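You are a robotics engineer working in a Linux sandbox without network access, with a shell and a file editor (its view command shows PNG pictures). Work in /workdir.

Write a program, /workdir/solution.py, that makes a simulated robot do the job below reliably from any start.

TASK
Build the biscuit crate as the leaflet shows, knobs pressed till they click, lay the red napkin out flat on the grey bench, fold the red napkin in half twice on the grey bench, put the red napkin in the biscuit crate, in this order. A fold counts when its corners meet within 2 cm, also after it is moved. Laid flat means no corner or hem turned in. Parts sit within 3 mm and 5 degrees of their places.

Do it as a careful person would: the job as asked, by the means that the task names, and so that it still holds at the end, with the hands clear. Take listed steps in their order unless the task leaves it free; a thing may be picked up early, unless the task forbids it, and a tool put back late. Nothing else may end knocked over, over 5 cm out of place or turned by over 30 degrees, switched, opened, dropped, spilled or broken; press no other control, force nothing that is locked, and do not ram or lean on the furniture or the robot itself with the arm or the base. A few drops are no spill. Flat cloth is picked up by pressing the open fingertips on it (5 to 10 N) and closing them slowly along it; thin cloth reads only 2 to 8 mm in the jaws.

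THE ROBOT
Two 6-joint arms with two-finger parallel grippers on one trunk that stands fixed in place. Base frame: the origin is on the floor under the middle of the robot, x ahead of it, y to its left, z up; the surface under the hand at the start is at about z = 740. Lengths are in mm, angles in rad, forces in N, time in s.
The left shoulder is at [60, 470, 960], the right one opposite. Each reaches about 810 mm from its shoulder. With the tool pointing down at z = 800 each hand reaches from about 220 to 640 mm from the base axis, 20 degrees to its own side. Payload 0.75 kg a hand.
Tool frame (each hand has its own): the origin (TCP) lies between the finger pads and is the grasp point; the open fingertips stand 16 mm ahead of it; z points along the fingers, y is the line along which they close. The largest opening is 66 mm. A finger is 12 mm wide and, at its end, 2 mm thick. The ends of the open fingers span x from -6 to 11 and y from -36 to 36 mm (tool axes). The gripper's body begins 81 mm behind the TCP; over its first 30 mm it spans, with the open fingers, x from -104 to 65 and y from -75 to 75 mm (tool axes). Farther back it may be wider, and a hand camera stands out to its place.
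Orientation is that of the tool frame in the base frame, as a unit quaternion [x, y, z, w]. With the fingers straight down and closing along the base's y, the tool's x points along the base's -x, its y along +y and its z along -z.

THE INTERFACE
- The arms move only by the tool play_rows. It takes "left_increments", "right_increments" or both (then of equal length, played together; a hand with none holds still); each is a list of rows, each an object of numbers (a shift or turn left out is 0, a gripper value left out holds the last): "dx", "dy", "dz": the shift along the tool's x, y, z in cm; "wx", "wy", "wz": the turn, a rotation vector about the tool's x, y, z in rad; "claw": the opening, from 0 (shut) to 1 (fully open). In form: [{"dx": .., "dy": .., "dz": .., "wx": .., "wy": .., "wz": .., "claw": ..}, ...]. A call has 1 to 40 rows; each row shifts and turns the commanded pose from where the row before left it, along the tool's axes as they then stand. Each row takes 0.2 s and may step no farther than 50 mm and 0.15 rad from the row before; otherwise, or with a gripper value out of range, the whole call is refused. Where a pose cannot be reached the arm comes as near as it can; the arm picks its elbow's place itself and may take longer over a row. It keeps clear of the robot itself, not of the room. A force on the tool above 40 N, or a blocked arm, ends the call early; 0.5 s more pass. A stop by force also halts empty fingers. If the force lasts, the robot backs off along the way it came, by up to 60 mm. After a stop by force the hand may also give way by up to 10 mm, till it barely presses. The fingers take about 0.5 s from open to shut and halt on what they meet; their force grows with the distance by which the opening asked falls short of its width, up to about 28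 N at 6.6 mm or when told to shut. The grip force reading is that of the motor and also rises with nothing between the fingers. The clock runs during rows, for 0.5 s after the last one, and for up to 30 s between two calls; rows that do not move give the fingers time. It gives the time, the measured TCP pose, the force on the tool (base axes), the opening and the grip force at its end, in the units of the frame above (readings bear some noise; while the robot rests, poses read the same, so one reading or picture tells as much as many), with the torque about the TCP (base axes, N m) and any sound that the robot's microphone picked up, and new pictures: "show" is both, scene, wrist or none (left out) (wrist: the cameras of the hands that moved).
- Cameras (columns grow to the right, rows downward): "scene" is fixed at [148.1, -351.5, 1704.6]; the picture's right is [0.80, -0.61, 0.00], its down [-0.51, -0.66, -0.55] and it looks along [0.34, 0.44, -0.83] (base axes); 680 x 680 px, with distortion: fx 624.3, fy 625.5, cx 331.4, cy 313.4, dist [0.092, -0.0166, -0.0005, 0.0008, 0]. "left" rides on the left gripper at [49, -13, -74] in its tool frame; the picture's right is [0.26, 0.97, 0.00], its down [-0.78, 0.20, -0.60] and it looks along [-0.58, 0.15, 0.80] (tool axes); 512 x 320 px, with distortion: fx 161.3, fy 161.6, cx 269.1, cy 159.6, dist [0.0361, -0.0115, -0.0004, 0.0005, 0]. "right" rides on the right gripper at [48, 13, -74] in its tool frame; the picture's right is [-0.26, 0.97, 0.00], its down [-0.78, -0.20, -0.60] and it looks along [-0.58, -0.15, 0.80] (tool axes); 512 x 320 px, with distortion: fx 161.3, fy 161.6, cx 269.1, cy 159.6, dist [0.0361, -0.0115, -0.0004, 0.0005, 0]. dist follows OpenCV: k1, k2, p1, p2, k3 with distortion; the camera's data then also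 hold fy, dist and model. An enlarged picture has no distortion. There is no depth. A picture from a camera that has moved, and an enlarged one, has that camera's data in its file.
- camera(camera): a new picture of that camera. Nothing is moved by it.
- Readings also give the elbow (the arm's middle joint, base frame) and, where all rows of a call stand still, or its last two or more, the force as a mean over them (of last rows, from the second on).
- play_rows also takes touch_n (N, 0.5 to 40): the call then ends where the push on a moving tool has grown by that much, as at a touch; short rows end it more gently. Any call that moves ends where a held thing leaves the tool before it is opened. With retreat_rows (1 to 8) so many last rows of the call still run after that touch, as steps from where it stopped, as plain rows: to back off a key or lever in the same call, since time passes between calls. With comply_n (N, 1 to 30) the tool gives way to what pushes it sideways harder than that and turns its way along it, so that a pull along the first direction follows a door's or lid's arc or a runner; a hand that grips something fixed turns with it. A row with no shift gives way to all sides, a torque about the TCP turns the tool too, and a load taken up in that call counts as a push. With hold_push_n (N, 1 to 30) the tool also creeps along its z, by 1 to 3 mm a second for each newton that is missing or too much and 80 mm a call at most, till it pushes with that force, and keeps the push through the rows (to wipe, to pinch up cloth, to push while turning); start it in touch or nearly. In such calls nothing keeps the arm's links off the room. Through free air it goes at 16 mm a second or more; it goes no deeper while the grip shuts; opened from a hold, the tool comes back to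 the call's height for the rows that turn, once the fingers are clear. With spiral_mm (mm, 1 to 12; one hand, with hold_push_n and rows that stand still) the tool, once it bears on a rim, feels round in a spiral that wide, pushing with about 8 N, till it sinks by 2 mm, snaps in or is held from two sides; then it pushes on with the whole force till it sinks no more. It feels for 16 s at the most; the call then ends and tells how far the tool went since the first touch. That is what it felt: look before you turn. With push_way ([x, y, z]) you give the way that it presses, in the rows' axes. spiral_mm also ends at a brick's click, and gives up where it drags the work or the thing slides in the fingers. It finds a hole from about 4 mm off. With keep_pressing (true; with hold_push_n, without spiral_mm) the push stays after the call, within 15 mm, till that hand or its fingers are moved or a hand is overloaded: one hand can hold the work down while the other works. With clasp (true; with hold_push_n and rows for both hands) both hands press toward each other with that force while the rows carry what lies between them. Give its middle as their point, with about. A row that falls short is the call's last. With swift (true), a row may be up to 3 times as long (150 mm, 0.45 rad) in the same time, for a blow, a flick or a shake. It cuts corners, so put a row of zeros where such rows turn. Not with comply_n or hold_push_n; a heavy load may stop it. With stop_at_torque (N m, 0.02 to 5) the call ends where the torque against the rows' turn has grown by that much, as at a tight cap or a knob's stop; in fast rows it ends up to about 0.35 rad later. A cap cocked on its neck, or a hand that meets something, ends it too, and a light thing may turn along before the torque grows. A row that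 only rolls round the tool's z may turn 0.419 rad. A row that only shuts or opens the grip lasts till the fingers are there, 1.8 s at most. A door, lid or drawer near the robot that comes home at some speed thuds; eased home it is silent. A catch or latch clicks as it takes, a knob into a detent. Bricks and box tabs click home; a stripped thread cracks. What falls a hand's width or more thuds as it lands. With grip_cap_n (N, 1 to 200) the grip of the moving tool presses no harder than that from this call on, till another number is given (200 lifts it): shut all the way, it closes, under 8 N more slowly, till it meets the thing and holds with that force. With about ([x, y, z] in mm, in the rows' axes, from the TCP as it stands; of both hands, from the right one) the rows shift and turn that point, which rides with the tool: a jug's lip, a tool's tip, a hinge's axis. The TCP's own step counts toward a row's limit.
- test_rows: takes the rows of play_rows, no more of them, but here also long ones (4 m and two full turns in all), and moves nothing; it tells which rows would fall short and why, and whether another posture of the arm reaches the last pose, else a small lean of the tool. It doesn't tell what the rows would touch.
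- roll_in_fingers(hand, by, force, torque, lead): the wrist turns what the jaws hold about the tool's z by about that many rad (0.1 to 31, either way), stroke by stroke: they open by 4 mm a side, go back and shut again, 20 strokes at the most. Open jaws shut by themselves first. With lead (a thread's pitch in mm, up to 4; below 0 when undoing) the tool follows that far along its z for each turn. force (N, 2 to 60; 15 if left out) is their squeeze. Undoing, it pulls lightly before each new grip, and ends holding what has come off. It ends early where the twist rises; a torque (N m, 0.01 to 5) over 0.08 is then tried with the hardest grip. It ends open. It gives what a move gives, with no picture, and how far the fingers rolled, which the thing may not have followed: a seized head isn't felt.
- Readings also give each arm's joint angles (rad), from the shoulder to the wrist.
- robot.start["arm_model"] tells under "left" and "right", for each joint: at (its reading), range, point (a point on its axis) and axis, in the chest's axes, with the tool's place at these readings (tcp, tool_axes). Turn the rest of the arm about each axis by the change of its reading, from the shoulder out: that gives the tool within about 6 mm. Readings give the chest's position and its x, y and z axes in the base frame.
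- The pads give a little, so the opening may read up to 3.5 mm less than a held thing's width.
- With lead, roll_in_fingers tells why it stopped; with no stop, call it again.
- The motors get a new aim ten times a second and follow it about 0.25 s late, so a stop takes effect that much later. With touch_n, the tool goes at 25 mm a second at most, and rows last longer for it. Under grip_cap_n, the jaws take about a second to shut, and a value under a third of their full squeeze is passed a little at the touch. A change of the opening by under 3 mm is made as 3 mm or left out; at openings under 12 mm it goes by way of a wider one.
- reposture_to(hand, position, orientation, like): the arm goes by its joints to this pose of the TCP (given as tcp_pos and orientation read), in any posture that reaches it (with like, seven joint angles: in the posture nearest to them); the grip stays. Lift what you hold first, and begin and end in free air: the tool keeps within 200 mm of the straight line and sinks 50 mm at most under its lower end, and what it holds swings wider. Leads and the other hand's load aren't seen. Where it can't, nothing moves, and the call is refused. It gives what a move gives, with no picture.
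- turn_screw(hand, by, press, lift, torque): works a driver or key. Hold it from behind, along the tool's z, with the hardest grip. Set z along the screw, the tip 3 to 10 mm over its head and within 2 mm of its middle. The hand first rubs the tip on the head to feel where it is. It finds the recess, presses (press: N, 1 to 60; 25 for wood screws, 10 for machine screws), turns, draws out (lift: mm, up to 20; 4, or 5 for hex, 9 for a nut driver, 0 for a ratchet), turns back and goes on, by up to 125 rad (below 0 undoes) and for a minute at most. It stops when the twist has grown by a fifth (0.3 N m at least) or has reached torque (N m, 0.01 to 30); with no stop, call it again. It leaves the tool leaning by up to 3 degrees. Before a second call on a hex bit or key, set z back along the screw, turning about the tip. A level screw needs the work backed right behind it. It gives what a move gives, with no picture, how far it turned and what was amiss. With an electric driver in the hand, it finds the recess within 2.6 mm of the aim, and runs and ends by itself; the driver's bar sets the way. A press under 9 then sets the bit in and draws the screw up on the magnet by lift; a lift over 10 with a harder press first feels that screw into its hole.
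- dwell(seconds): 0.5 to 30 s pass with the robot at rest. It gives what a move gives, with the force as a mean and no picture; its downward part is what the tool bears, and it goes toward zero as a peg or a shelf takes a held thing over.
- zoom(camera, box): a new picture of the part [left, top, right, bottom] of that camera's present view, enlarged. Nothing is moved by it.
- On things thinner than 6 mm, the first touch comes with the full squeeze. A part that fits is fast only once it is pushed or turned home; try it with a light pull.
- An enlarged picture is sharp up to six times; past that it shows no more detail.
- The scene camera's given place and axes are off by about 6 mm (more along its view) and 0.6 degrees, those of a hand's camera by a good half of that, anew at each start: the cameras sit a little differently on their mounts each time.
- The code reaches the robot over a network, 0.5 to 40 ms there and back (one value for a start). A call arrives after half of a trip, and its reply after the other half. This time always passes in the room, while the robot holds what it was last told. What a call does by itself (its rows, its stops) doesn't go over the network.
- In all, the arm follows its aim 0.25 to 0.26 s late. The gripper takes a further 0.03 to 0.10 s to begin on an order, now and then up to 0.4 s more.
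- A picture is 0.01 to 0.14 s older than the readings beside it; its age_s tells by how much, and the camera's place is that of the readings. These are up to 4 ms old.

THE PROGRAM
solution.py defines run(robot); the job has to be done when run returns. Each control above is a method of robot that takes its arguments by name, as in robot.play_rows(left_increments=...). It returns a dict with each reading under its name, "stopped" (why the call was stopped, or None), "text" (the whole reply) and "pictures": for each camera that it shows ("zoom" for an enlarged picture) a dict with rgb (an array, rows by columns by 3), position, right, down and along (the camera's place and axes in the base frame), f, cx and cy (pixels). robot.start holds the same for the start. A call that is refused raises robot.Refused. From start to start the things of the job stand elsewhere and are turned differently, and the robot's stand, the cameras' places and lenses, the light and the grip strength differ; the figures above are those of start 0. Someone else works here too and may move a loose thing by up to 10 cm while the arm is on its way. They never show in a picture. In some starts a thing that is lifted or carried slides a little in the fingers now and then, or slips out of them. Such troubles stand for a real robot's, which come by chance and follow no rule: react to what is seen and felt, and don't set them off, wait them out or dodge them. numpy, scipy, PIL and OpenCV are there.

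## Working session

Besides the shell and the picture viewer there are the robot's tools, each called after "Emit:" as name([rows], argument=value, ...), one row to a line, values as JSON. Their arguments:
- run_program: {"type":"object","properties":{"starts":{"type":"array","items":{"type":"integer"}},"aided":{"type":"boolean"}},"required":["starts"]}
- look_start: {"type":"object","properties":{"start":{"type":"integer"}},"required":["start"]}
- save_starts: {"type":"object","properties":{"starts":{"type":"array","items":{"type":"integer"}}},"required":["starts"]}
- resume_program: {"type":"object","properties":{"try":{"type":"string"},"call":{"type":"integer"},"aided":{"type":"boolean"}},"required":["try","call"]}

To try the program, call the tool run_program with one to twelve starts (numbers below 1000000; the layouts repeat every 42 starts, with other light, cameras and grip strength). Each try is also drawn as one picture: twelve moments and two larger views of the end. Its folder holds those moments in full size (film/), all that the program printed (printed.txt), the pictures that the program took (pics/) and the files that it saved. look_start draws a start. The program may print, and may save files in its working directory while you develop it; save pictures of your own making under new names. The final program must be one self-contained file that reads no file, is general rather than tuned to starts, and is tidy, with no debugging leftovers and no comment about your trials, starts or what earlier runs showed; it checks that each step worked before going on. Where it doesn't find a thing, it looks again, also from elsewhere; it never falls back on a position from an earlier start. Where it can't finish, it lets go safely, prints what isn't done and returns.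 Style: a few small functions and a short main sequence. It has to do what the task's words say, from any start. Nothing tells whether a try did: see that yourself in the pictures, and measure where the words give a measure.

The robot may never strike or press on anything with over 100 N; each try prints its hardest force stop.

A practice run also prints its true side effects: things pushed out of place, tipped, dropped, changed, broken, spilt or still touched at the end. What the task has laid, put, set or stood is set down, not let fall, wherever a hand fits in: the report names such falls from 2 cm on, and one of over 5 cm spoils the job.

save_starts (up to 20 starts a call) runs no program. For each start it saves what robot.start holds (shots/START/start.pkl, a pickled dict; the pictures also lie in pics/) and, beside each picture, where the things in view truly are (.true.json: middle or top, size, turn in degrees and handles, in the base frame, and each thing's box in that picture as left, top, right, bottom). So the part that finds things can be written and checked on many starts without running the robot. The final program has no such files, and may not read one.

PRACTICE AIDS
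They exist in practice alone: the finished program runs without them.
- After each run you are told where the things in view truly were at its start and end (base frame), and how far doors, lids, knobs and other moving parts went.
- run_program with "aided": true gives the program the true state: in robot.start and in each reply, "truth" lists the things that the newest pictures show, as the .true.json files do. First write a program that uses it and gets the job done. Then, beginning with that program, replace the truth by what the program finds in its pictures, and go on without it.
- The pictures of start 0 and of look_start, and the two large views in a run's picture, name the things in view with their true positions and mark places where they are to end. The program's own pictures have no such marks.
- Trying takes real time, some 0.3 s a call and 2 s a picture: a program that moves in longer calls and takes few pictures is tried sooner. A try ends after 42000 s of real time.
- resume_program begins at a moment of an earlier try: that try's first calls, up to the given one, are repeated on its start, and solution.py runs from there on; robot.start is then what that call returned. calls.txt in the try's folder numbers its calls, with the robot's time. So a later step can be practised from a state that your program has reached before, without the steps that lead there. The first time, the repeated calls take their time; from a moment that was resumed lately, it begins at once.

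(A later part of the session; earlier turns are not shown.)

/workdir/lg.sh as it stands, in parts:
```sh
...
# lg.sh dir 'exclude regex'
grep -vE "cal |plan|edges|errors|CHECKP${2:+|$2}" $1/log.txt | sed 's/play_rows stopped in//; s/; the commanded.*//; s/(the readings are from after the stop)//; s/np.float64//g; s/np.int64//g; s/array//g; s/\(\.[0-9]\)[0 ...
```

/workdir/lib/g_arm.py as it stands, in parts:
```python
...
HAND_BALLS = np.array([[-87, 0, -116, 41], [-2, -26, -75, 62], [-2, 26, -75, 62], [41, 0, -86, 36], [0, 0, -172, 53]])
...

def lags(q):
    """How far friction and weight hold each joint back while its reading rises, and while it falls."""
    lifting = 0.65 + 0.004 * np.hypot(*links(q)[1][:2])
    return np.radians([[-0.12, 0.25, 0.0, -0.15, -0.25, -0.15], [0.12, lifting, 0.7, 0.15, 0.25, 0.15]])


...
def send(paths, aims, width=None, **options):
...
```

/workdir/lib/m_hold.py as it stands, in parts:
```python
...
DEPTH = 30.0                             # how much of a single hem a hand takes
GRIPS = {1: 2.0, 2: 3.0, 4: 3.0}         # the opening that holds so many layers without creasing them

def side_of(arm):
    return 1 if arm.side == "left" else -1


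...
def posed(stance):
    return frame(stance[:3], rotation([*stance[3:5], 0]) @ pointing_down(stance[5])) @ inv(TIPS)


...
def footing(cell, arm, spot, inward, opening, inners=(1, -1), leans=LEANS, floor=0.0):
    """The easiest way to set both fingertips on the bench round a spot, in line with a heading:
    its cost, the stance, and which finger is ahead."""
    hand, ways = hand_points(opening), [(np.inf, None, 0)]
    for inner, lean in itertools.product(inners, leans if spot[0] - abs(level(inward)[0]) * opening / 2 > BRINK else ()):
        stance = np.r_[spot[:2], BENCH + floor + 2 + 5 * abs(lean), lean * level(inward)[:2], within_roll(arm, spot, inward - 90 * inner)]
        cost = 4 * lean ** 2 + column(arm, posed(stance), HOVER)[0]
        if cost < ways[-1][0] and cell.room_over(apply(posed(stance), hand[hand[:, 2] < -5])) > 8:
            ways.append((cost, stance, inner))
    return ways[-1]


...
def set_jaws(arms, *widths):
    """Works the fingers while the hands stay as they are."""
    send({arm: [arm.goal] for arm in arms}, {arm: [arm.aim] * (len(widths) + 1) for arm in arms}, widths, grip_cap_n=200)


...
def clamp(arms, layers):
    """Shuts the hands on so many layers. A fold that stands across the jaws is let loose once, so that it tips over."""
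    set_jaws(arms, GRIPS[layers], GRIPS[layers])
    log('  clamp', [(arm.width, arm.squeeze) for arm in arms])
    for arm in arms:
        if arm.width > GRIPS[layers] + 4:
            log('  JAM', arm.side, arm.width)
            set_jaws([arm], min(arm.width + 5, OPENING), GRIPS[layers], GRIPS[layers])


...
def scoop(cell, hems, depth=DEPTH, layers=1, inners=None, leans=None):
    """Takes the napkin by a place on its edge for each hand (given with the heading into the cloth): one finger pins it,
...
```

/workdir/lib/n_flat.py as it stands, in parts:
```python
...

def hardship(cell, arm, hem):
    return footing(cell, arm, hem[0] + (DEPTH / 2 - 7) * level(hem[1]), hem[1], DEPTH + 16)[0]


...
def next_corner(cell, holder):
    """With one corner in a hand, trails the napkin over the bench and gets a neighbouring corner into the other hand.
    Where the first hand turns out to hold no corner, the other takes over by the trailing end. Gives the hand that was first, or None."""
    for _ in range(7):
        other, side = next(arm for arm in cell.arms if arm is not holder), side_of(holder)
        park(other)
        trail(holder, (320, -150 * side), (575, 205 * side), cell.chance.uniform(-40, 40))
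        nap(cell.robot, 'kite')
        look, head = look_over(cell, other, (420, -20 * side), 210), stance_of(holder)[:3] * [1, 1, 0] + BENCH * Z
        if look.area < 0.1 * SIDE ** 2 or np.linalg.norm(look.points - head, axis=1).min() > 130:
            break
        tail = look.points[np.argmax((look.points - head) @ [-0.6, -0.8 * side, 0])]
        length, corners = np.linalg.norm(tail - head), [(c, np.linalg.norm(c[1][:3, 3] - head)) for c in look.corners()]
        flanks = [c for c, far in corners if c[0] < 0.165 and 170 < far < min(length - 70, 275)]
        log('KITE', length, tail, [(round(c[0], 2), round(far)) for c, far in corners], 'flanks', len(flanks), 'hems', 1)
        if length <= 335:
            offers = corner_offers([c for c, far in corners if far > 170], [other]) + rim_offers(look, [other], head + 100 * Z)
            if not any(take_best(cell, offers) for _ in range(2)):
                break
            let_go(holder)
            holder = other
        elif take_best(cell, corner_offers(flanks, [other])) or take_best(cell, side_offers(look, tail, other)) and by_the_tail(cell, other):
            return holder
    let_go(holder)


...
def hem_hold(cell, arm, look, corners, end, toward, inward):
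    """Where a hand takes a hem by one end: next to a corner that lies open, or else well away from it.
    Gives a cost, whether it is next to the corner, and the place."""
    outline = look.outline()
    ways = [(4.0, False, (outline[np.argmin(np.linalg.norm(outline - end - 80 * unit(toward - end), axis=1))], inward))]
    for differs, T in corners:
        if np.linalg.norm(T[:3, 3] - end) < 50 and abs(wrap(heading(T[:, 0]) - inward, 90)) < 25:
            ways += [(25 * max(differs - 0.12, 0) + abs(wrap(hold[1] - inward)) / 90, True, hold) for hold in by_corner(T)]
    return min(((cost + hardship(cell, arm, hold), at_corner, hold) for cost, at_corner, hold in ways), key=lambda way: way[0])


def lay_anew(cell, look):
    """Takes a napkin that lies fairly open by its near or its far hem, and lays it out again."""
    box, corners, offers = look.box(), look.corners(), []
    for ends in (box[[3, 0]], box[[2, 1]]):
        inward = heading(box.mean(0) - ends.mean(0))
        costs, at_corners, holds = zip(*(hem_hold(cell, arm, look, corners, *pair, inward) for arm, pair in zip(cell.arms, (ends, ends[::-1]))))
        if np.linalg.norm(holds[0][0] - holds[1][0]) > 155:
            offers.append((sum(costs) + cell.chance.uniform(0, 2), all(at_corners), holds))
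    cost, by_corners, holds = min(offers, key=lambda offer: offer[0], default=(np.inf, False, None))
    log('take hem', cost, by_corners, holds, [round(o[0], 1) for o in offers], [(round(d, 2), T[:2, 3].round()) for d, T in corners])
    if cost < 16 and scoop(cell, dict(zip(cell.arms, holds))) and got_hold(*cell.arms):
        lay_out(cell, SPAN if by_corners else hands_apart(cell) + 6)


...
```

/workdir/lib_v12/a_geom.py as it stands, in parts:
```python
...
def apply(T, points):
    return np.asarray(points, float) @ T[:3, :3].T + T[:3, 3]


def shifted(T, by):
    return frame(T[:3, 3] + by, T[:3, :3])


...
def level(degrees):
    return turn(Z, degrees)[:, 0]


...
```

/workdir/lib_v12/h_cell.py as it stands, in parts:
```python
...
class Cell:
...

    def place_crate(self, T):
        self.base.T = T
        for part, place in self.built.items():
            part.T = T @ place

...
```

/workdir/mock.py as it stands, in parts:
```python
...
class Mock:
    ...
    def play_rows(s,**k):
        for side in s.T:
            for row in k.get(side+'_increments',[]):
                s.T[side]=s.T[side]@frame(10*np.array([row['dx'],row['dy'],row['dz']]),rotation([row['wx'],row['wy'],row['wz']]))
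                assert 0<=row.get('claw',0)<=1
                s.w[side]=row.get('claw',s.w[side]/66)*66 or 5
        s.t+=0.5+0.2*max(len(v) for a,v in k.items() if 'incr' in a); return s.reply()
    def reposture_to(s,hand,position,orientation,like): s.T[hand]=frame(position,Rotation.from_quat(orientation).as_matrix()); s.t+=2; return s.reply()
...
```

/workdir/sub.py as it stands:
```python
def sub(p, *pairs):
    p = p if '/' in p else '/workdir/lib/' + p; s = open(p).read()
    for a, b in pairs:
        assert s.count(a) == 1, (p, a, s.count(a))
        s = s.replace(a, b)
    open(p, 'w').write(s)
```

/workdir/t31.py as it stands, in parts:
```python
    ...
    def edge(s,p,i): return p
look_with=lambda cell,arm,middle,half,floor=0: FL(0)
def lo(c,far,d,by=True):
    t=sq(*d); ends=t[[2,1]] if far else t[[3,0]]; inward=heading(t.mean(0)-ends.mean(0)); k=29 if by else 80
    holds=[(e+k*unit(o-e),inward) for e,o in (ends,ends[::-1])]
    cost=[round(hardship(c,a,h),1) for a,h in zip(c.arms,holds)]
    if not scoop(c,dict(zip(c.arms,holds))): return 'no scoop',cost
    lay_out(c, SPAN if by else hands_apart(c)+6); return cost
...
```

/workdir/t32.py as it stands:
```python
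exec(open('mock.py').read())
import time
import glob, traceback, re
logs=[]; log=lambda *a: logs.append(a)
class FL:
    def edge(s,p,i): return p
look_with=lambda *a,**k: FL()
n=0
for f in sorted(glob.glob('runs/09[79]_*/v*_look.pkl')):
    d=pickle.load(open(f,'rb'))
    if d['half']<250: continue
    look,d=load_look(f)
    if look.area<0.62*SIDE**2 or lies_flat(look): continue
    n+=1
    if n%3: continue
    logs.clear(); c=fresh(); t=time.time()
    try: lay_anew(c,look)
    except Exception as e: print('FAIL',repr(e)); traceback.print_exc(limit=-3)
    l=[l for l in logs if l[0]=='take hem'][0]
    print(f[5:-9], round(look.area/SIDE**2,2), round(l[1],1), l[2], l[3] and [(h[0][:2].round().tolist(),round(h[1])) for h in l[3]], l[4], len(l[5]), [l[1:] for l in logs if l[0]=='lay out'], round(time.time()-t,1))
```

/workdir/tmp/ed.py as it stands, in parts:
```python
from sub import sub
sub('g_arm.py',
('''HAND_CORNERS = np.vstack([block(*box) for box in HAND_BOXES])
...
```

View /workdir/tmp/m.jpg

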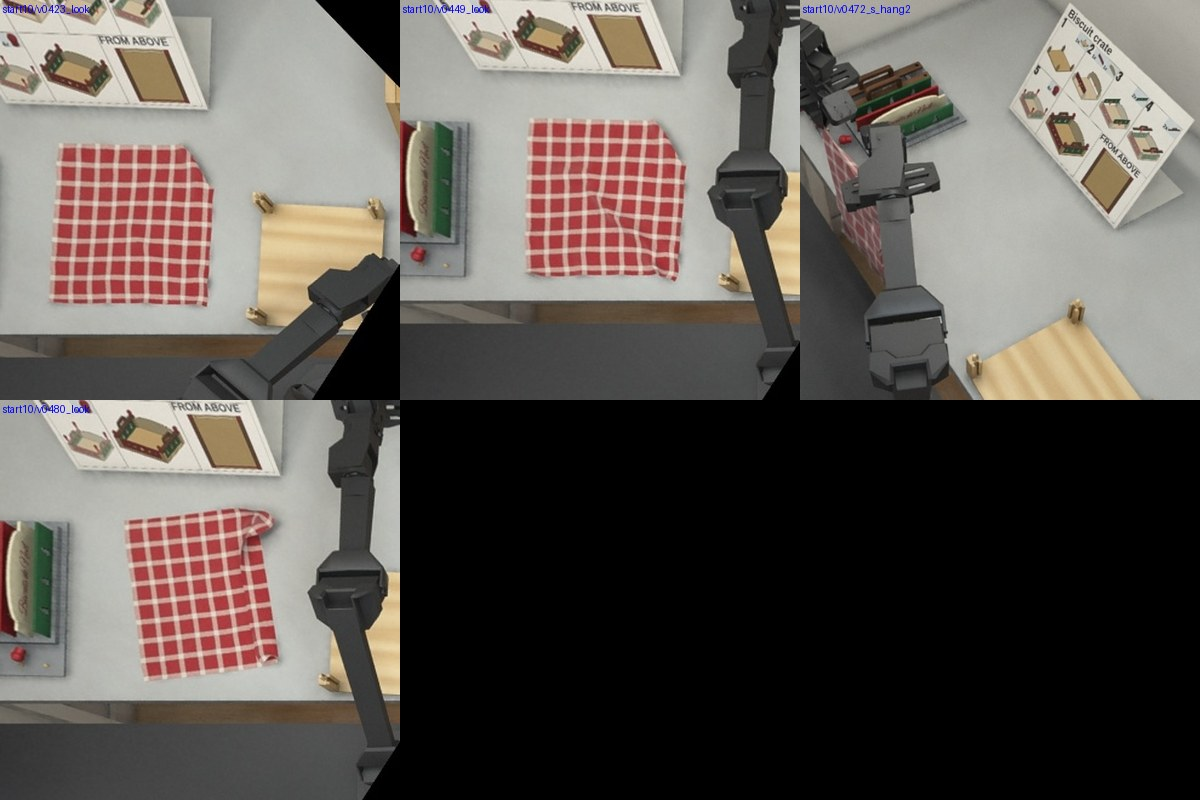

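```bash
cd /workdir; sed -n '436,446p;463,471p' runs/100_start10/calls.txt | cut -c1-330; grep -h -B3 -A0 "SCOOPED\|PINCHED" runs/097_start*/log.txt | grep -v "straddle\|plan\|edges\|NAP\|gaps" | sed 's/play_rows stopped in//; s/; the commanded.*//; s/the held thing left the tool/LEFT/' | awk '/^--/{next} {printf "%s | ", $0} /SCOOPED|PINCHED/{print ""}' | sed 's/  */ /g' | cut -c1-200 | head -100
```

```text
436 654.7 s play_rows
437 656.2 s play_rows
438 659.1 s play_rows
439 660.3 s play_rows
440 666.0 s play_rows
441 668.4 s play_rows
442 670.1 s play_rows
443 671.7 s play_rows
444 673.2 s play_rows
445 674.5 s play_rows
446 676.3 s reposture_to
463 703.8 s play_rows
464 706.3 s play_rows
465 707.6 s play_rows
466 713.3 s play_rows
467 716.4 s play_rows
468 718.2 s play_rows
469 719.9 s play_rows
470 721.6 s play_rows
471 726.2 s play_rows
 70 #99 SCOOPED 30.00 [3.4] [2.4] [2.2] | 
 190 #188 JAM right 7.80 | 200 #191 STOP row 4 (right hand): LEFT | 201 #192 SCOOPED 30.00 [7.5] [2.0] [1.5] | 
 248 #212 STOP row 5 (left hand): LEFT | 249 #213 SCOOPED 30.00 [3.1] [2.0] [27.2] | 
 290 #232 STOP row 11 (left hand): LEFT | 293 #234 SCOOPED 30.00 [2.0] [2.0] [1.1] | 
 347 #260 STOP row 11 (right hand): LEFT | 350 #262 STOP row 5 (left hand): LEFT | 351 #263 SCOOPED 30.00 [2.0, 2.0] [2.0, 2.0] [2.0, 1.3] | 
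 598 #404 STOP row 2 (right hand): LEFT | 600 #405 SCOOPED 30.00 [2.4, 3.7] [1.7, 2.0] [1.8, 1.6] | 
 654 #431 STOP row 11 (right hand): LEFT | 657 #433 STOP row 3 (left hand): LEFT | 659 #434 SCOOPED 30.00 [3.4, 2.0] [1.7, 2.0] [2.9, 1.3] | 
 741 #477 STOP row 11 (left hand): LEFT | 744 #479 SCOOPED 30.00 [2.0, 1.7] [2.0, 1.4] [1.7, 27.1] | 
 72 #98 STOP row 11 (right hand): LEFT | 75 #100 SCOOPED 30.00 [2.3] [2.3] [1.2] | 
 213 #196 JAM right 10.50 | 218 #199 STOP row 6 (right hand): LEFT | 219 #200 SCOOPED 30.00 [10.9] [2.0] [1.8] | 
 267 #220 SCOOPED 30.00 [2.3] [2.3] [3.8] | 
 308 #239 JAM left 12.50 | 314 #242 STOP row 6 (left hand): LEFT | 314 #243 SCOOPED 30.00 [11.7] [3.5] [0.1] | 
 343 #259 SCOOPED 30.00 [2.3] [2.3] [1.9] | 
 393 #282 JAM left 10.50 | 398 #285 SCOOPED 30.00 [11.3] [13.7] [6.3] | 
 444 #305 STOP row 6 (right hand): LEFT | 445 #306 SCOOPED 30.00 [4.3] [1.6] [29.0] | 
 498 #329 SCOOPED 30.00 [2.0] [2.0] [1.9] | 
 551 #352 STOP row 11 (right hand): LEFT | 554 #354 SCOOPED 30.00 [2.0] [2.0] [1.0] | 
 596 #373 JAM right 7.00 | 602 #376 STOP row 6 (right hand): LEFT | 602 #377 SCOOPED 30.00 [3.1] [2.0] [28.6] | 
 693 #424 STOP row 11 (left hand): LEFT | 694 #425 JAM right 6.20 | 700 #428 STOP row 4 (right hand): LEFT | 701 #429 SCOOPED 30.00 [1.6, 2.3] [2.0, 2.0] [0.0, 1.0] | 
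 723 #441 STOP row 11 (left hand): LEFT | 726 #443 SCOOPED 30.00 [2.3] [2.3] [1.7] | 
 770 #462 JAM right 6.20 | 773 #464 STOP row 2 (right hand): LEFT | 776 #466 SCOOPED 30.00 [2.3] [2.0] [0.3] | 
 817 #485 JAM right 7.40 | 826 #488 STOP row 4 (right hand): LEFT | 827 #489 SCOOPED 30.00 [6.6] [2.0] [1.5] | 
 69 #98 STOP row 11 (right hand): LEFT | 72 #100 SCOOPED 30.00 [2.5] [2.5] [1.4] | 
 174 #168 STOP row 11 (right hand): LEFT | 177 #170 SCOOPED 30.00 [1.8] [1.8] [2.1] | 
 225 #190 STOP row 5 (left hand): LEFT | 226 #191 SCOOPED 30.00 [3.6] [1.8] [32.5] | 
 267 #211 SCOOPED 30.00 [2.9] [2.2] [3.1] | 
 291 #224 squares 64 area 1.02 | 291 #224 flat: ripple 10.30 missing 2.10 | 308 #232 STOP row 11 (left hand): LEFT | 311 #234 PINCHED [2.5, 2.9] [2.5, 2.9] [1.8, 0.1] | 
 368 #281 squares 64 area 1.03 | 368 #281 flat: ripple 10.37 missing 1.50 | 385 #289 STOP row 9 (left hand): LEFT | 388 #291 PINCHED [2.5, 2.5] [2.5, 2.5] [1.3, 0.9] | 
 437 #322 NEAT 2 [ 5.9 9.9 10.2 11.2] squares 32 regular 32 [4. 4.1 4.2 4.3 4.9 6.7] | 453 #330 STOP row 8 (right hand): LEFT | 454 #331 STOP row 2 (left hand): LEFT | 458 #333 PINCHED [2.5, 2.9] [4.3
 511 #369 STOP row 3 (right hand): LEFT | 513 #370 SCOOPED 30.00 [2.5] [2.2] [0.9] | 
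 556 #389 STOP row 3 (left hand): LEFT | 558 #390 SCOOPED 30.00 [2.5] [2.2] [1.0] | 
 599 #409 STOP row 11 (left hand): LEFT | 602 #411 SCOOPED 30.00 [1.8] [1.8] [2.5] | 
 646 #438 squares 64 area 1.01 | 646 #438 flat: ripple 11.32 missing 2.10 | 665 #446 STOP row 9 (left hand): LEFT | 668 #448 PINCHED [3.2, 2.9] [3.2, 2.9] [0.1, 1.7] | 
 724 #495 squares 64 area 1.03 | 724 #495 flat: ripple 8.13 missing 1.50 | 741 #503 STOP row 11 (right hand): LEFT | 744 #505 PINCHED [2.9, 2.5] [2.9, 2.5] [0.0, 1.0] | 
 801 #552 squares 64 area 1.03 | 801 #552 flat: ripple 10.06 missing 2.10 | 818 #560 STOP row 9 (left hand): LEFT | 821 #562 PINCHED [2.9, 2.9] [3.2, 2.5] [0.1, 1.1] | 
 75 #100 STOP row 11 (right hand): LEFT | 78 #102 SCOOPED 30.00 [2.3] [1.9] [1.3] | 
 216 #207 JAM right 13.70 | 222 #210 SCOOPED 30.00 [13.3] [14.4] [5.6] | 
 270 #230 SCOOPED 30.00 [2.3] [2.3] [19.0] | 
 319 #252 JAM right 8.40 | 323 #255 STOP row 3 (right hand): LEFT | 324 #256 SCOOPED 30.00 [3.8] [1.9] [0.4] | 
 365 #275 STOP row 11 (right hand): LEFT | 368 #277 SCOOPED 30.00 [2.3] [2.3] [0.4] | 
 424 #304 STOP row 4 (right hand): LEFT | 425 #305 SCOOPED 30.00 [4.9, 3.4] [2.3, 1.9] [2.2, 2.1] | 
 506 #347 STOP row 11 (right hand): LEFT | 507 #348 JAM left 8.40 | 512 #351 STOP row 6 (left hand): LEFT | 513 #352 SCOOPED 30.00 [8.0, 1.9] [1.9, 1.9] [1.5, 1.7] | 
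 649 #427 STOP row 2 (right hand): LEFT | 651 #428 SCOOPED 30.00 [3.0, 4.2] [1.9, 1.9] [0.9, 2.0] | 
 71 #99 STOP row 3 (right hand): LEFT | 72 #100 SCOOPED 30.00 [3.1] [1.9] [0.8] | 
 213 #204 STOP row 11 (right hand): LEFT | 216 #206 SCOOPED 30.00 [2.1] [2.1] [1.6] | 
 261 #225 STOP row 11 (left hand): LEFT | 264 #227 SCOOPED 30.00 [1.9] [1.9] [2.7] | 
 306 #247 STOP row 3 (left hand): LEFT | 308 #248 SCOOPED 30.00 [2.3] [2.1] [21.4] | 
 402 #300 JAM left 10.30 | 404 #302 STOP row 2 (left hand): LEFT | 408 #304 SCOOPED 30.00 [2.3, 2.3] [2.3, 2.3] [1.2, 2.0] | 
 510 #359 STOP row 2 (left hand): LEFT | 511 #360 JAM right 12.60 | 516 #362 STOP row 4 (right hand): LEFT | 519 #364 SCOOPED 30.00 [1.9, 2.5] [2.1, 2.3] [0.1, 0.8] | 
 542 #376 STOP row 11 (left hand): LEFT | 545 #378 SCOOPED 30.00 [2.1] [2.1] [0.6] | 
 591 #398 SCOOPED 30.00 [2.3] [2.3] [1.7] | 
 635 #418 SCOOPED 30.00 [2.1] [2.1] [19.8] | 
 70 #99 SCOOPED 30.00 [2.2] [2.2] [6.0] | 
 72 #98 JAM right 10.10 | 82 #101 STOP row 5 (right hand): LEFT | 83 #102 SCOOPED 30.00 [8.1] [1.7] [2.7] | 
 188 #169 SCOOPED 30.00 [3.2] [3.2] [4.1] | 
 234 #188 STOP row 11 (left hand): LEFT | 237 #190 SCOOPED 30.00 [2.3] [2.3] [1.7] | 
 287 #212 JAM right 10.70 | 292 #215 SCOOPED 30.00 [2.9] [2.3] [1.4] | 
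 344 #237 STOP row 11 (left hand): LEFT | 347 #239 SCOOPED 30.00 [1.7] [1.7] [0.1] | 
 370 #251 STOP row 11 (left hand): LEFT | 373 #253 SCOOPED 30.00 [2.0] [2.0] [2.0] | 
 425 #276 SCOOPED 30.00 [2.0] [2.0] [1.7] | 
 466 #295 JAM right 7.80 | 469 #297 STOP row 3 (right hand): LEFT | 472 #299 SCOOPED 30.00 [2.0] [2.0] [0.0] | 
 499 #314 STOP row 11 (right hand): LEFT | 502 #316 SCOOPED 30.00 [2.0] [1.7] [2.5] | 
 526 #329 squares 64 area 1.01 | 526 #329 flat: ripple 8.88 missing 3.00 | 546 #338 STOP row 3 (right hand): LEFT | 548 #339 PINCHED [2.9, 3.2] [2.3, 2.6] [1.6, 1.3] | 
 598 #370 NEAT 2 [ 3.4 3.5 7.6 10.6] squares 34 regular 33 [ 3.3 4.2 4.4 6.2 7.7 11.2] | 615 #378 STOP row 11 (left hand): LEFT | 618 #380 PINCHED [4.1, 4.1] [4.3, 4.1] [4.0, 5.8] | 
 69 #96 JAM right 11.40 | 72 #98 STOP row 2 (right hand): LEFT | 75 #100 SCOOPED 30.00 [2.0] [1.8] [1.9] | 
 198 #188 STOP row 4 (right hand): LEFT | 199 #189 SCOOPED 30.00 [2.8] [1.8] [1.1] | 
 249 #209 SCOOPED 30.00 [2.0] [2.0] [1.6] | 
 301 #232 SCOOPED 30.00 [2.0] [2.0] [27.2] | 
 343 #251 JAM right 7.60 | 345 #252 SHORT right hand out of reach, approached as far as the arm can: row 1 (row 1: the arm can't take that pose from this posture; short by 0.0 mm and 0.052 rad) | 346 
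 377 #270 STOP row 11 (right hand): LEFT | 380 #272 SCOOPED 30.00 [2.0] [1.8] [1.9] | 
 594 #394 JAM left 7.80 | 599 #397 STOP row 4 (right hand): LEFT | 600 #398 SCOOPED 30.00 [4.0, 3.2] [1.8, 2.0] [27.3, 0.8] | 
 763 #492 STOP row 7 (right hand): LEFT | 764 #493 JAM right 8.20 | 774 #496 STOP row 4 (left hand): LEFT | 775 #497 SCOOPED 30.00 [3.4, 8.6] [1.8, 1.8] [2.1, 1.6] | 
 73 #99 SCOOPED 30.00 [2.4] [2.4] [33.4] | 
 185 #177 STOP row 8 (right hand): LEFT | 186 #178 STOP row 3 (right hand): LEFT | 189 #180 SCOOPED 30.00 [2.0] [2.0] [1.5] | 
 236 #199 STOP row 11 (left hand): LEFT | 239 #201 SCOOPED 30.00 [2.0] [2.0] [2.2] | 
 282 #221 SCOOPED 30.00 [2.0] [1.6] [2.2] | 
 328 #248 squares 64 area 1.03 | 328 #248 flat: ripple 7.55 missing 3.00 | 346 #256 STOP row 9 (right hand): LEFT | 349 #258 PINCHED [3.2, 2.4] [1.6, 2.4] [33.0, 1.4] | 
 398 #291 STOP row 11 (right hand): LEFT | 401 #293 SCOOPED 30.00 [2.4] [2.4] [1.7] | 
 444 #312 STOP row 11 (left hand): LEFT | 447 #314 SCOOPED 30.00 [2.4] [2.4] [1.4] | 
 489 #333 STOP row 11 (left hand): LEFT | 492 #335 SCOOPED 30.00 [2.4] [2.4] [1.2] | 
 515 #348 squares 64 area 1.00 | 515 #348 flat: ripple 11.61 missing 4.50 | 534 #356 STOP row 9 (left hand): LEFT | 537 #358 PINCHED [2.8, 2.4] [2.4, 2.4] [0.8, 1.1] | 
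 587 #392 SCOOPED 30.00 [2.4] [2.4] [30.0] | 
 632 #411 JAM right 8.00 | 636 #414 STOP row 4 (right hand): LEFT | 638 #415 SCOOPED 30.00 [2.4] [2.0] [21.7] | 
 689 #438 STOP row 3 (left hand): LEFT | 691 #439 SCOOPED 30.00 [2.4] [2.0] [27.3] | 
 744 #462 SCOOPED 30.00 [2.4] [2.4] [2.3] | 
 805 #491 STOP row 8 (left hand): LEFT | 808 #493 SCOOPED 30.00 [2.4] [2.4] [3.0] | 
 852 #512 STOP row 11 (right hand): LEFT | 855 #514 SCOOPED 30.00 [2.0] [1.6] [2.4] | 
 898 #533 STOP row 11 (right hand): LEFT | 901 #535 SCOOPED 30.00 [2.4] [2.4] [2.3] | 
 71 #99 STOP row 4 (right hand): LEFT | 72 #100 SCOOPED 30.00 [2.3] [2.3] [1.8] | 
 199 #193 STOP row 11 (right hand): LEFT | 202 #195 SCOOPED 30.00 [2.1] [2.1] [4.1] | 
 252 #215 SCOOPED 30.00 [1.8] [1.8] [1.6] | 
 296 #235 SCOOPED 30.00 [2.3] [2.3] [1.5] | 
 508 #359 STOP row 11 (left hand): LEFT | 509 #360 JAM right 8.50 | 516 #362 STOP row 1 (right hand): LEFT | 518 #364 SCOOPED 30.00 [2.3, 1.8] [2.1, 2.1] [0.4, 0.0] | 
 541 #376 STOP row 11 (left hand): LEFT | 544 #378 SCOOPED 30.00 [2.3] [2.3] [2.0] | 
 589 #397 STOP row 11 (right hand): LEFT | 592 #399 SCOOPED 30.00 [2.3] [2.3] [2.0] | 
 644 #422 SCOOPED 30.00 [3.0] [2.8] [4.6] | 
 686 #442 SCOOPED 30.00 [1.8] [1.8] [1.5] | 
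 732 #463 STOP row 11 (left hand): LEFT | 735 #465 SCOOPED 30.00 [2.3] [2.3] [1.9] | 
 779 #484 STOP row 11 (right hand): LEFT | 782 #486 SCOOPED 30.00 [1.8] [1.8] [2.2] | 
 832 #508 STOP row 6 (left hand): the force on the tool passed its limit at 40 N (the readings are from after the stop) | 836 #510 STOP row 6 (left hand): LEFT | 837 #511 SCOOPED 30.00 [2.5] [2.1] [1.
```

```bash
cd /workdir; python3 - <<'E'
from sub import sub
sub('g_arm.py',('''def lags(q):''','''def between_hands(A, B):
    """How far two hands, as balls, stay from each other."""
    a, b = (apply(T, HAND_BALLS[:, :3]) for T in (A, B))
    return (np.linalg.norm(a[:, None] - b, axis=-1) - HAND_BALLS[:, 3] - HAND_BALLS[:, 3:]).min()


def lags(q):'''))
sub('h_cell.py',('''    def place_crate(self, T):''','''    def other(self, arm):
        return self.left if arm is self.right else self.right

    def place_crate(self, T):'''))
sub('m_hold.py',("GRIPS = {1: 2.0, 2: 3.0, 4: 3.0} ","GRIPS = {1: 2.0, 2: 2.3, 4: 3.0} "),
('''        if cost < ways[-1][0] and cell.room_over(apply(posed(stance), hand[hand[:, 2] < -5])) > 8:
''','''        clear = all(between_hands(shifted(posed(stance), up * Z), cell.other(arm).goal) > 8 for up in (0, 55, 115))
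        if cost < ways[-1][0] and clear and cell.room_over(apply(posed(stance), hand[hand[:, 2] < -5])) > 8:
'''),
('''    send({arm: [arm.goal] for arm in arms}, {arm: [arm.aim] * (len(widths) + 1) for arm in arms}, widths, grip_cap_n=200)
''','''    for rows in (widths, widths[-1:], widths[-1:]):
        if send({arm: [arm.goal] for arm in arms}, {arm: [arm.aim] * (len(rows) + 1) for arm in arms}, rows, grip_cap_n=200):
            return
'''),
('''    set_jaws(arms, GRIPS[layers], GRIPS[layers])
''','''    set_jaws(arms, GRIPS[layers])
'''),
("OPENING), GRIPS[layers], GRIPS[layers])","OPENING), GRIPS[layers])"))
sub('n_flat.py',('''def hardship(cell, arm, hem):
    return footing(cell, arm, hem[0] + (DEPTH / 2 - 7) * level(hem[1]), hem[1], DEPTH + 16)[0]
''','''def hardship(cell, arm, hem, inners=(1, -1)):
    return footing(cell, arm, hem[0] + (DEPTH / 2 - 7) * level(hem[1]), hem[1], DEPTH + 16, inners)[0]
'''),
("other, side = next(arm for arm in cell.arms if arm is not holder), side_of(holder)","other, side = cell.other(holder), side_of(holder)"),
("cost + hardship(cell, arm, hold), at_corner","cost + hardship(cell, arm, hold, [-side_of(arm)]), at_corner"),
("> 155:","> 166:"),
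("scoop(cell, dict(zip(cell.arms, holds))) and","scoop(cell, dict(zip(cell.arms, holds)), inners={cell.left: -1, cell.right: 1}) and"))
E
sed -i 's/if not scoop(c,dict(zip(c.arms,holds)))/if not scoop(c,dict(zip(c.arms,holds)),inners={c.left:-1,c.right:1})/; s/^look_with=/log=lambda *a:None\nlook_with=/' t31.py
sed -i 's/^                s.w\[side\]=row.get.*/&/; s/^        s.t+=0.5+0.2\*max/        if between_hands(*s.T.values())<3: print("HANDS CLOSE", between_hands(*s.T.values()))\n&/' mock.py
time python3 t31.py 2>&1 | cut -c1-150; sed -n 1,40p lib/j_crate.py
```

```text
OK ('lay', 0, (0, 0, 0), True) 42 [0.1, 0.1]
OK ('lay', 0, (0, 0, 0), False) 42 [0.1, 0.1]
OK ('lay', 0, (30, 30, 10), True) 42 [0.0, 0.1]
OK ('lay', 0, (30, 30, 10), False) 42 [0.0, 0.1]
OK ('lay', 0, (-20, -30, -10), True) 0 ('no scoop', [0.1, inf])
OK ('lay', 0, (-20, -30, -10), False) 0 ('no scoop', [0.1, inf])
FAIL ('lay', 0, (20, 0, 20), True) Failed('the left arm cannot reach [274.  81. 753.]')
FAIL ('lay', 0, (20, 0, 20), False) Failed('the left arm cannot reach [291.  34. 752.]')
OK ('lay', 0, (-10, 0, 0), True) 42 [0.1, 0.1]
OK ('lay', 0, (-10, 0, 0), False) 42 [0.1, 0.1]
OK ('lay', 1, (0, 0, 0), True) 0 ('no scoop', [inf, 5.2])
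OK ('lay', 1, (0, 0, 0), False) 0 ('no scoop', [inf, inf])
OK ('lay', 1, (30, 30, 10), True) 0 ('no scoop', [2.2, inf])
OK ('lay', 1, (30, 30, 10), False) 0 ('no scoop', [5.1, inf])
OK ('lay', 1, (-20, -30, -10), True) 0 ('no scoop', [inf, 0.3])
OK ('lay', 1, (-20, -30, -10), False) 0 ('no scoop', [inf, 1.3])
OK ('lay', 1, (20, 0, 20), True) 0 ('no scoop', [0.5, inf])
OK ('lay', 1, (20, 0, 20), False) 0 ('no scoop', [1.6, inf])
HANDS CLOSE -0.1019596385160213
OK ('lay', 1, (-10, 0, 0), True) 42 [4.0, 4.0]
OK ('lay', 1, (-10, 0, 0), False) 0 ('no scoop', [inf, inf])
OK ('fold1', (0, 0, 0)) 33 None
OK ('fold1', (39, 39, 13)) 33 None
OK ('fold1', (39, -39, -13)) 33 None
OK ('fold1', (-39, 39, -13)) 34 None
OK ('fold1', (-39, -39, 13)) 34 None
OK ('fold1', (39, 39, -13)) 33 None
OK ('fold1', (39, -39, 13)) 33 None
OK ('fold2', (0, 15, 0)) 33 None
OK ('fold2', (39, 39, 13)) 33 None
OK ('fold2', (39, -39, -13)) 33 None
OK ('fold2', (-39, 39, -13)) 34 None
OK ('fold2', (-39, -39, 13)) 34 None
OK ('fold2', (39, 39, -13)) 33 None
OK ('fold2', (39, -39, 13)) 33 None
OK ('turn', 410) 22 None
OK ('turn', 430) 22 None
OK ('turn', 450) 22 None
OK ('put', 'A', (-20, 0, 0)) 48 None
OK ('put', 'A', (-30, 15, 8)) 62 None
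OK ('put', 'A', (-10, -15, -8)) 48 None
OK ('put', 'B', (-20, 0, 0)) 48 None
OK ('put', 'B', (-30, 15, 8)) 48 None
OK ('put', 'B', (-10, -15, -8)) 47 None


# ---------------------------------------------------------------- sides and rails

CRATE_AT = frame([398, 72, BENCH], turn(Z, -3))      # where the left arm reaches all of the crate
CARRY = BENCH + 165                                  # with the tool this high, what it carries clears the crate


def strain(q):
    """How awkward a posture is: near a joint's end, with the elbow stretched, or with the wrist straight."""
    room = np.minimum(q - LIMITS[:, 0], LIMITS[:, 1] - q)
    straight = np.interp(abs(q[4]), [0, 0.25, 0.5], [20, 1.5, 0])
    return 10 * np.maximum(0.25 - room, 0).sum() + 3 * max(1.0 - q[2], 0) + straight + 0.5 * (q[4] < 0) + 0.1 * abs(q[5])


def column(arm, T, top):
    """The strain of going straight down to T from the height top, and the posture up there."""
    start = arm.posture(T)
    postures = None if start is None else arm.postures(line(T, shifted(T, (top - T[2, 3]) * Z), step=45), start)
    return (np.inf, None) if postures is None else (max(map(strain, [start] + postures)), postures[-1])


def swing_over(arm, T, top):
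    cost, q = column(arm, T, top)
    if q is None:
        raise Failed(f"the {arm.side} arm cannot reach {T[:3, 3].round()}")
    arm.swing(shifted(T, (top - T[2, 3]) * Z), q)


def grip_height(part):
    return 32.0 if part.shape is RAIL else part.shape.corners[:, 2].max() - 14


def wall_holds(part):
    """The ways to hold a side or a rail in its middle, leaning along it, each with a cost."""
    return [((lean / 18) ** 2, frame(grip_height(part) * Z, turn(Y, lean) @ pointing_down(flip)) @ frame(-3 * X))
            for flip in (0, 180) for lean in range(-40, 41, 5)]


def cheapest(arm, ways):
real	1m29.018s
user	1m17.009s
sys	0m11.156s
```

```bash
cd /workdir; sed -i 's/if n%3: continue/if n%7: continue/' t32.py; time python3 t32.py 2>&1 | sed 's/np.float64//g' | cut -c1-220
```

```text
097_start10/v0355 0.97 3.0 True [([334.0, 114.0], 2), ([348.0, -155.0], 4)] [3.0, 9.0] 4 [(269.0, [-1, 1])] 2.6
097_start10/v0506 1.02 2.3 True [([313.0, 140.0], -6), ([291.0, -133.0], -4)] [2.3, inf] 3 [(269.0, [-1, 1])] 2.6
097_start14/v0421 0.94 5.0 True [([611.0, 146.0], -90), ([563.0, -181.0], 84)] [5.9, 5.0] 3 [(269.0, [-81, 93])] 2.6
097_start14/v0570 0.92 2.9 True [([313.0, 130.0], -14), ([300.0, -152.0], 0)] [2.9, 4.0] 4 [(269.0, [-11, 3])] 2.7
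097_start19/v0411 0.95 2.9 True [([342.0, 170.0], -10), ([305.0, -103.0], -4)] [2.9, 6.1] 4 [(269.0, [-2, 4])] 2.6
097_start21/v0272 0.82 5.0 True [([291.0, 134.0], 6), ([327.0, -115.0], 4)] [5.0, 5.1] 4 [(269.0, [-2, -4])] 2.5
097_start21/v0456 0.96 5.0 True [([565.0, 163.0], -86), ([583.0, -164.0], 100)] [5.2, 5.0] 4 [(269.0, [-89, 97])] 2.6
097_start27/v0310 0.83 3.3 True [([294.0, 104.0], -10), ([290.0, -138.0], 0)] [3.3, inf] 3 [(269.0, [-9, 1])] 2.6
097_start27/v0422 0.82 2.5 True [([295.0, 108.0], 2), ([296.0, -131.0], 0)] [2.5, inf] 3 [(269.0, [2, 0])] 2.3
097_start31/v0345 1.0 2.3 True [([294.0, 129.0], 6), ([299.0, -137.0], -4)] [2.3, 5.3] 4 [(269.0, [5, -5])] 2.6
097_start32/v0316 0.99 3.0 True [([306.0, 128.0], -2), ([310.0, -144.0], 0)] [3.0, 6.3] 4 [(269.0, [-3, -1])] 2.6
097_start5/v0349 0.89 3.6 True [([322.0, 131.0], 2), ([331.0, -145.0], 8)] [3.6, inf] 3 [(269.0, [0, 6])] 2.6
097_start5/v0481 0.91 3.9 True [([348.0, 162.0], -2), ([334.0, -110.0], 0)] [3.9, inf] 3 [(269.0, [1, 3])] 2.6
097_start6/v0277 0.76 3.5 True [([323.0, 113.0], -6), ([300.0, -96.0], 0)] [3.5, 14.9] 3 [(269.0, [1, 7])] 2.6
097_start6/v0391 0.75 inf False None [] 2 [] 2.1
097_start6/v0505 0.77 inf False [([633.0, 73.0], -106), ([623.0, -98.0], 174)] [inf] 2 [] 2.2
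real	1m48.868s
user	1m38.720s
sys	0m10.289s
```

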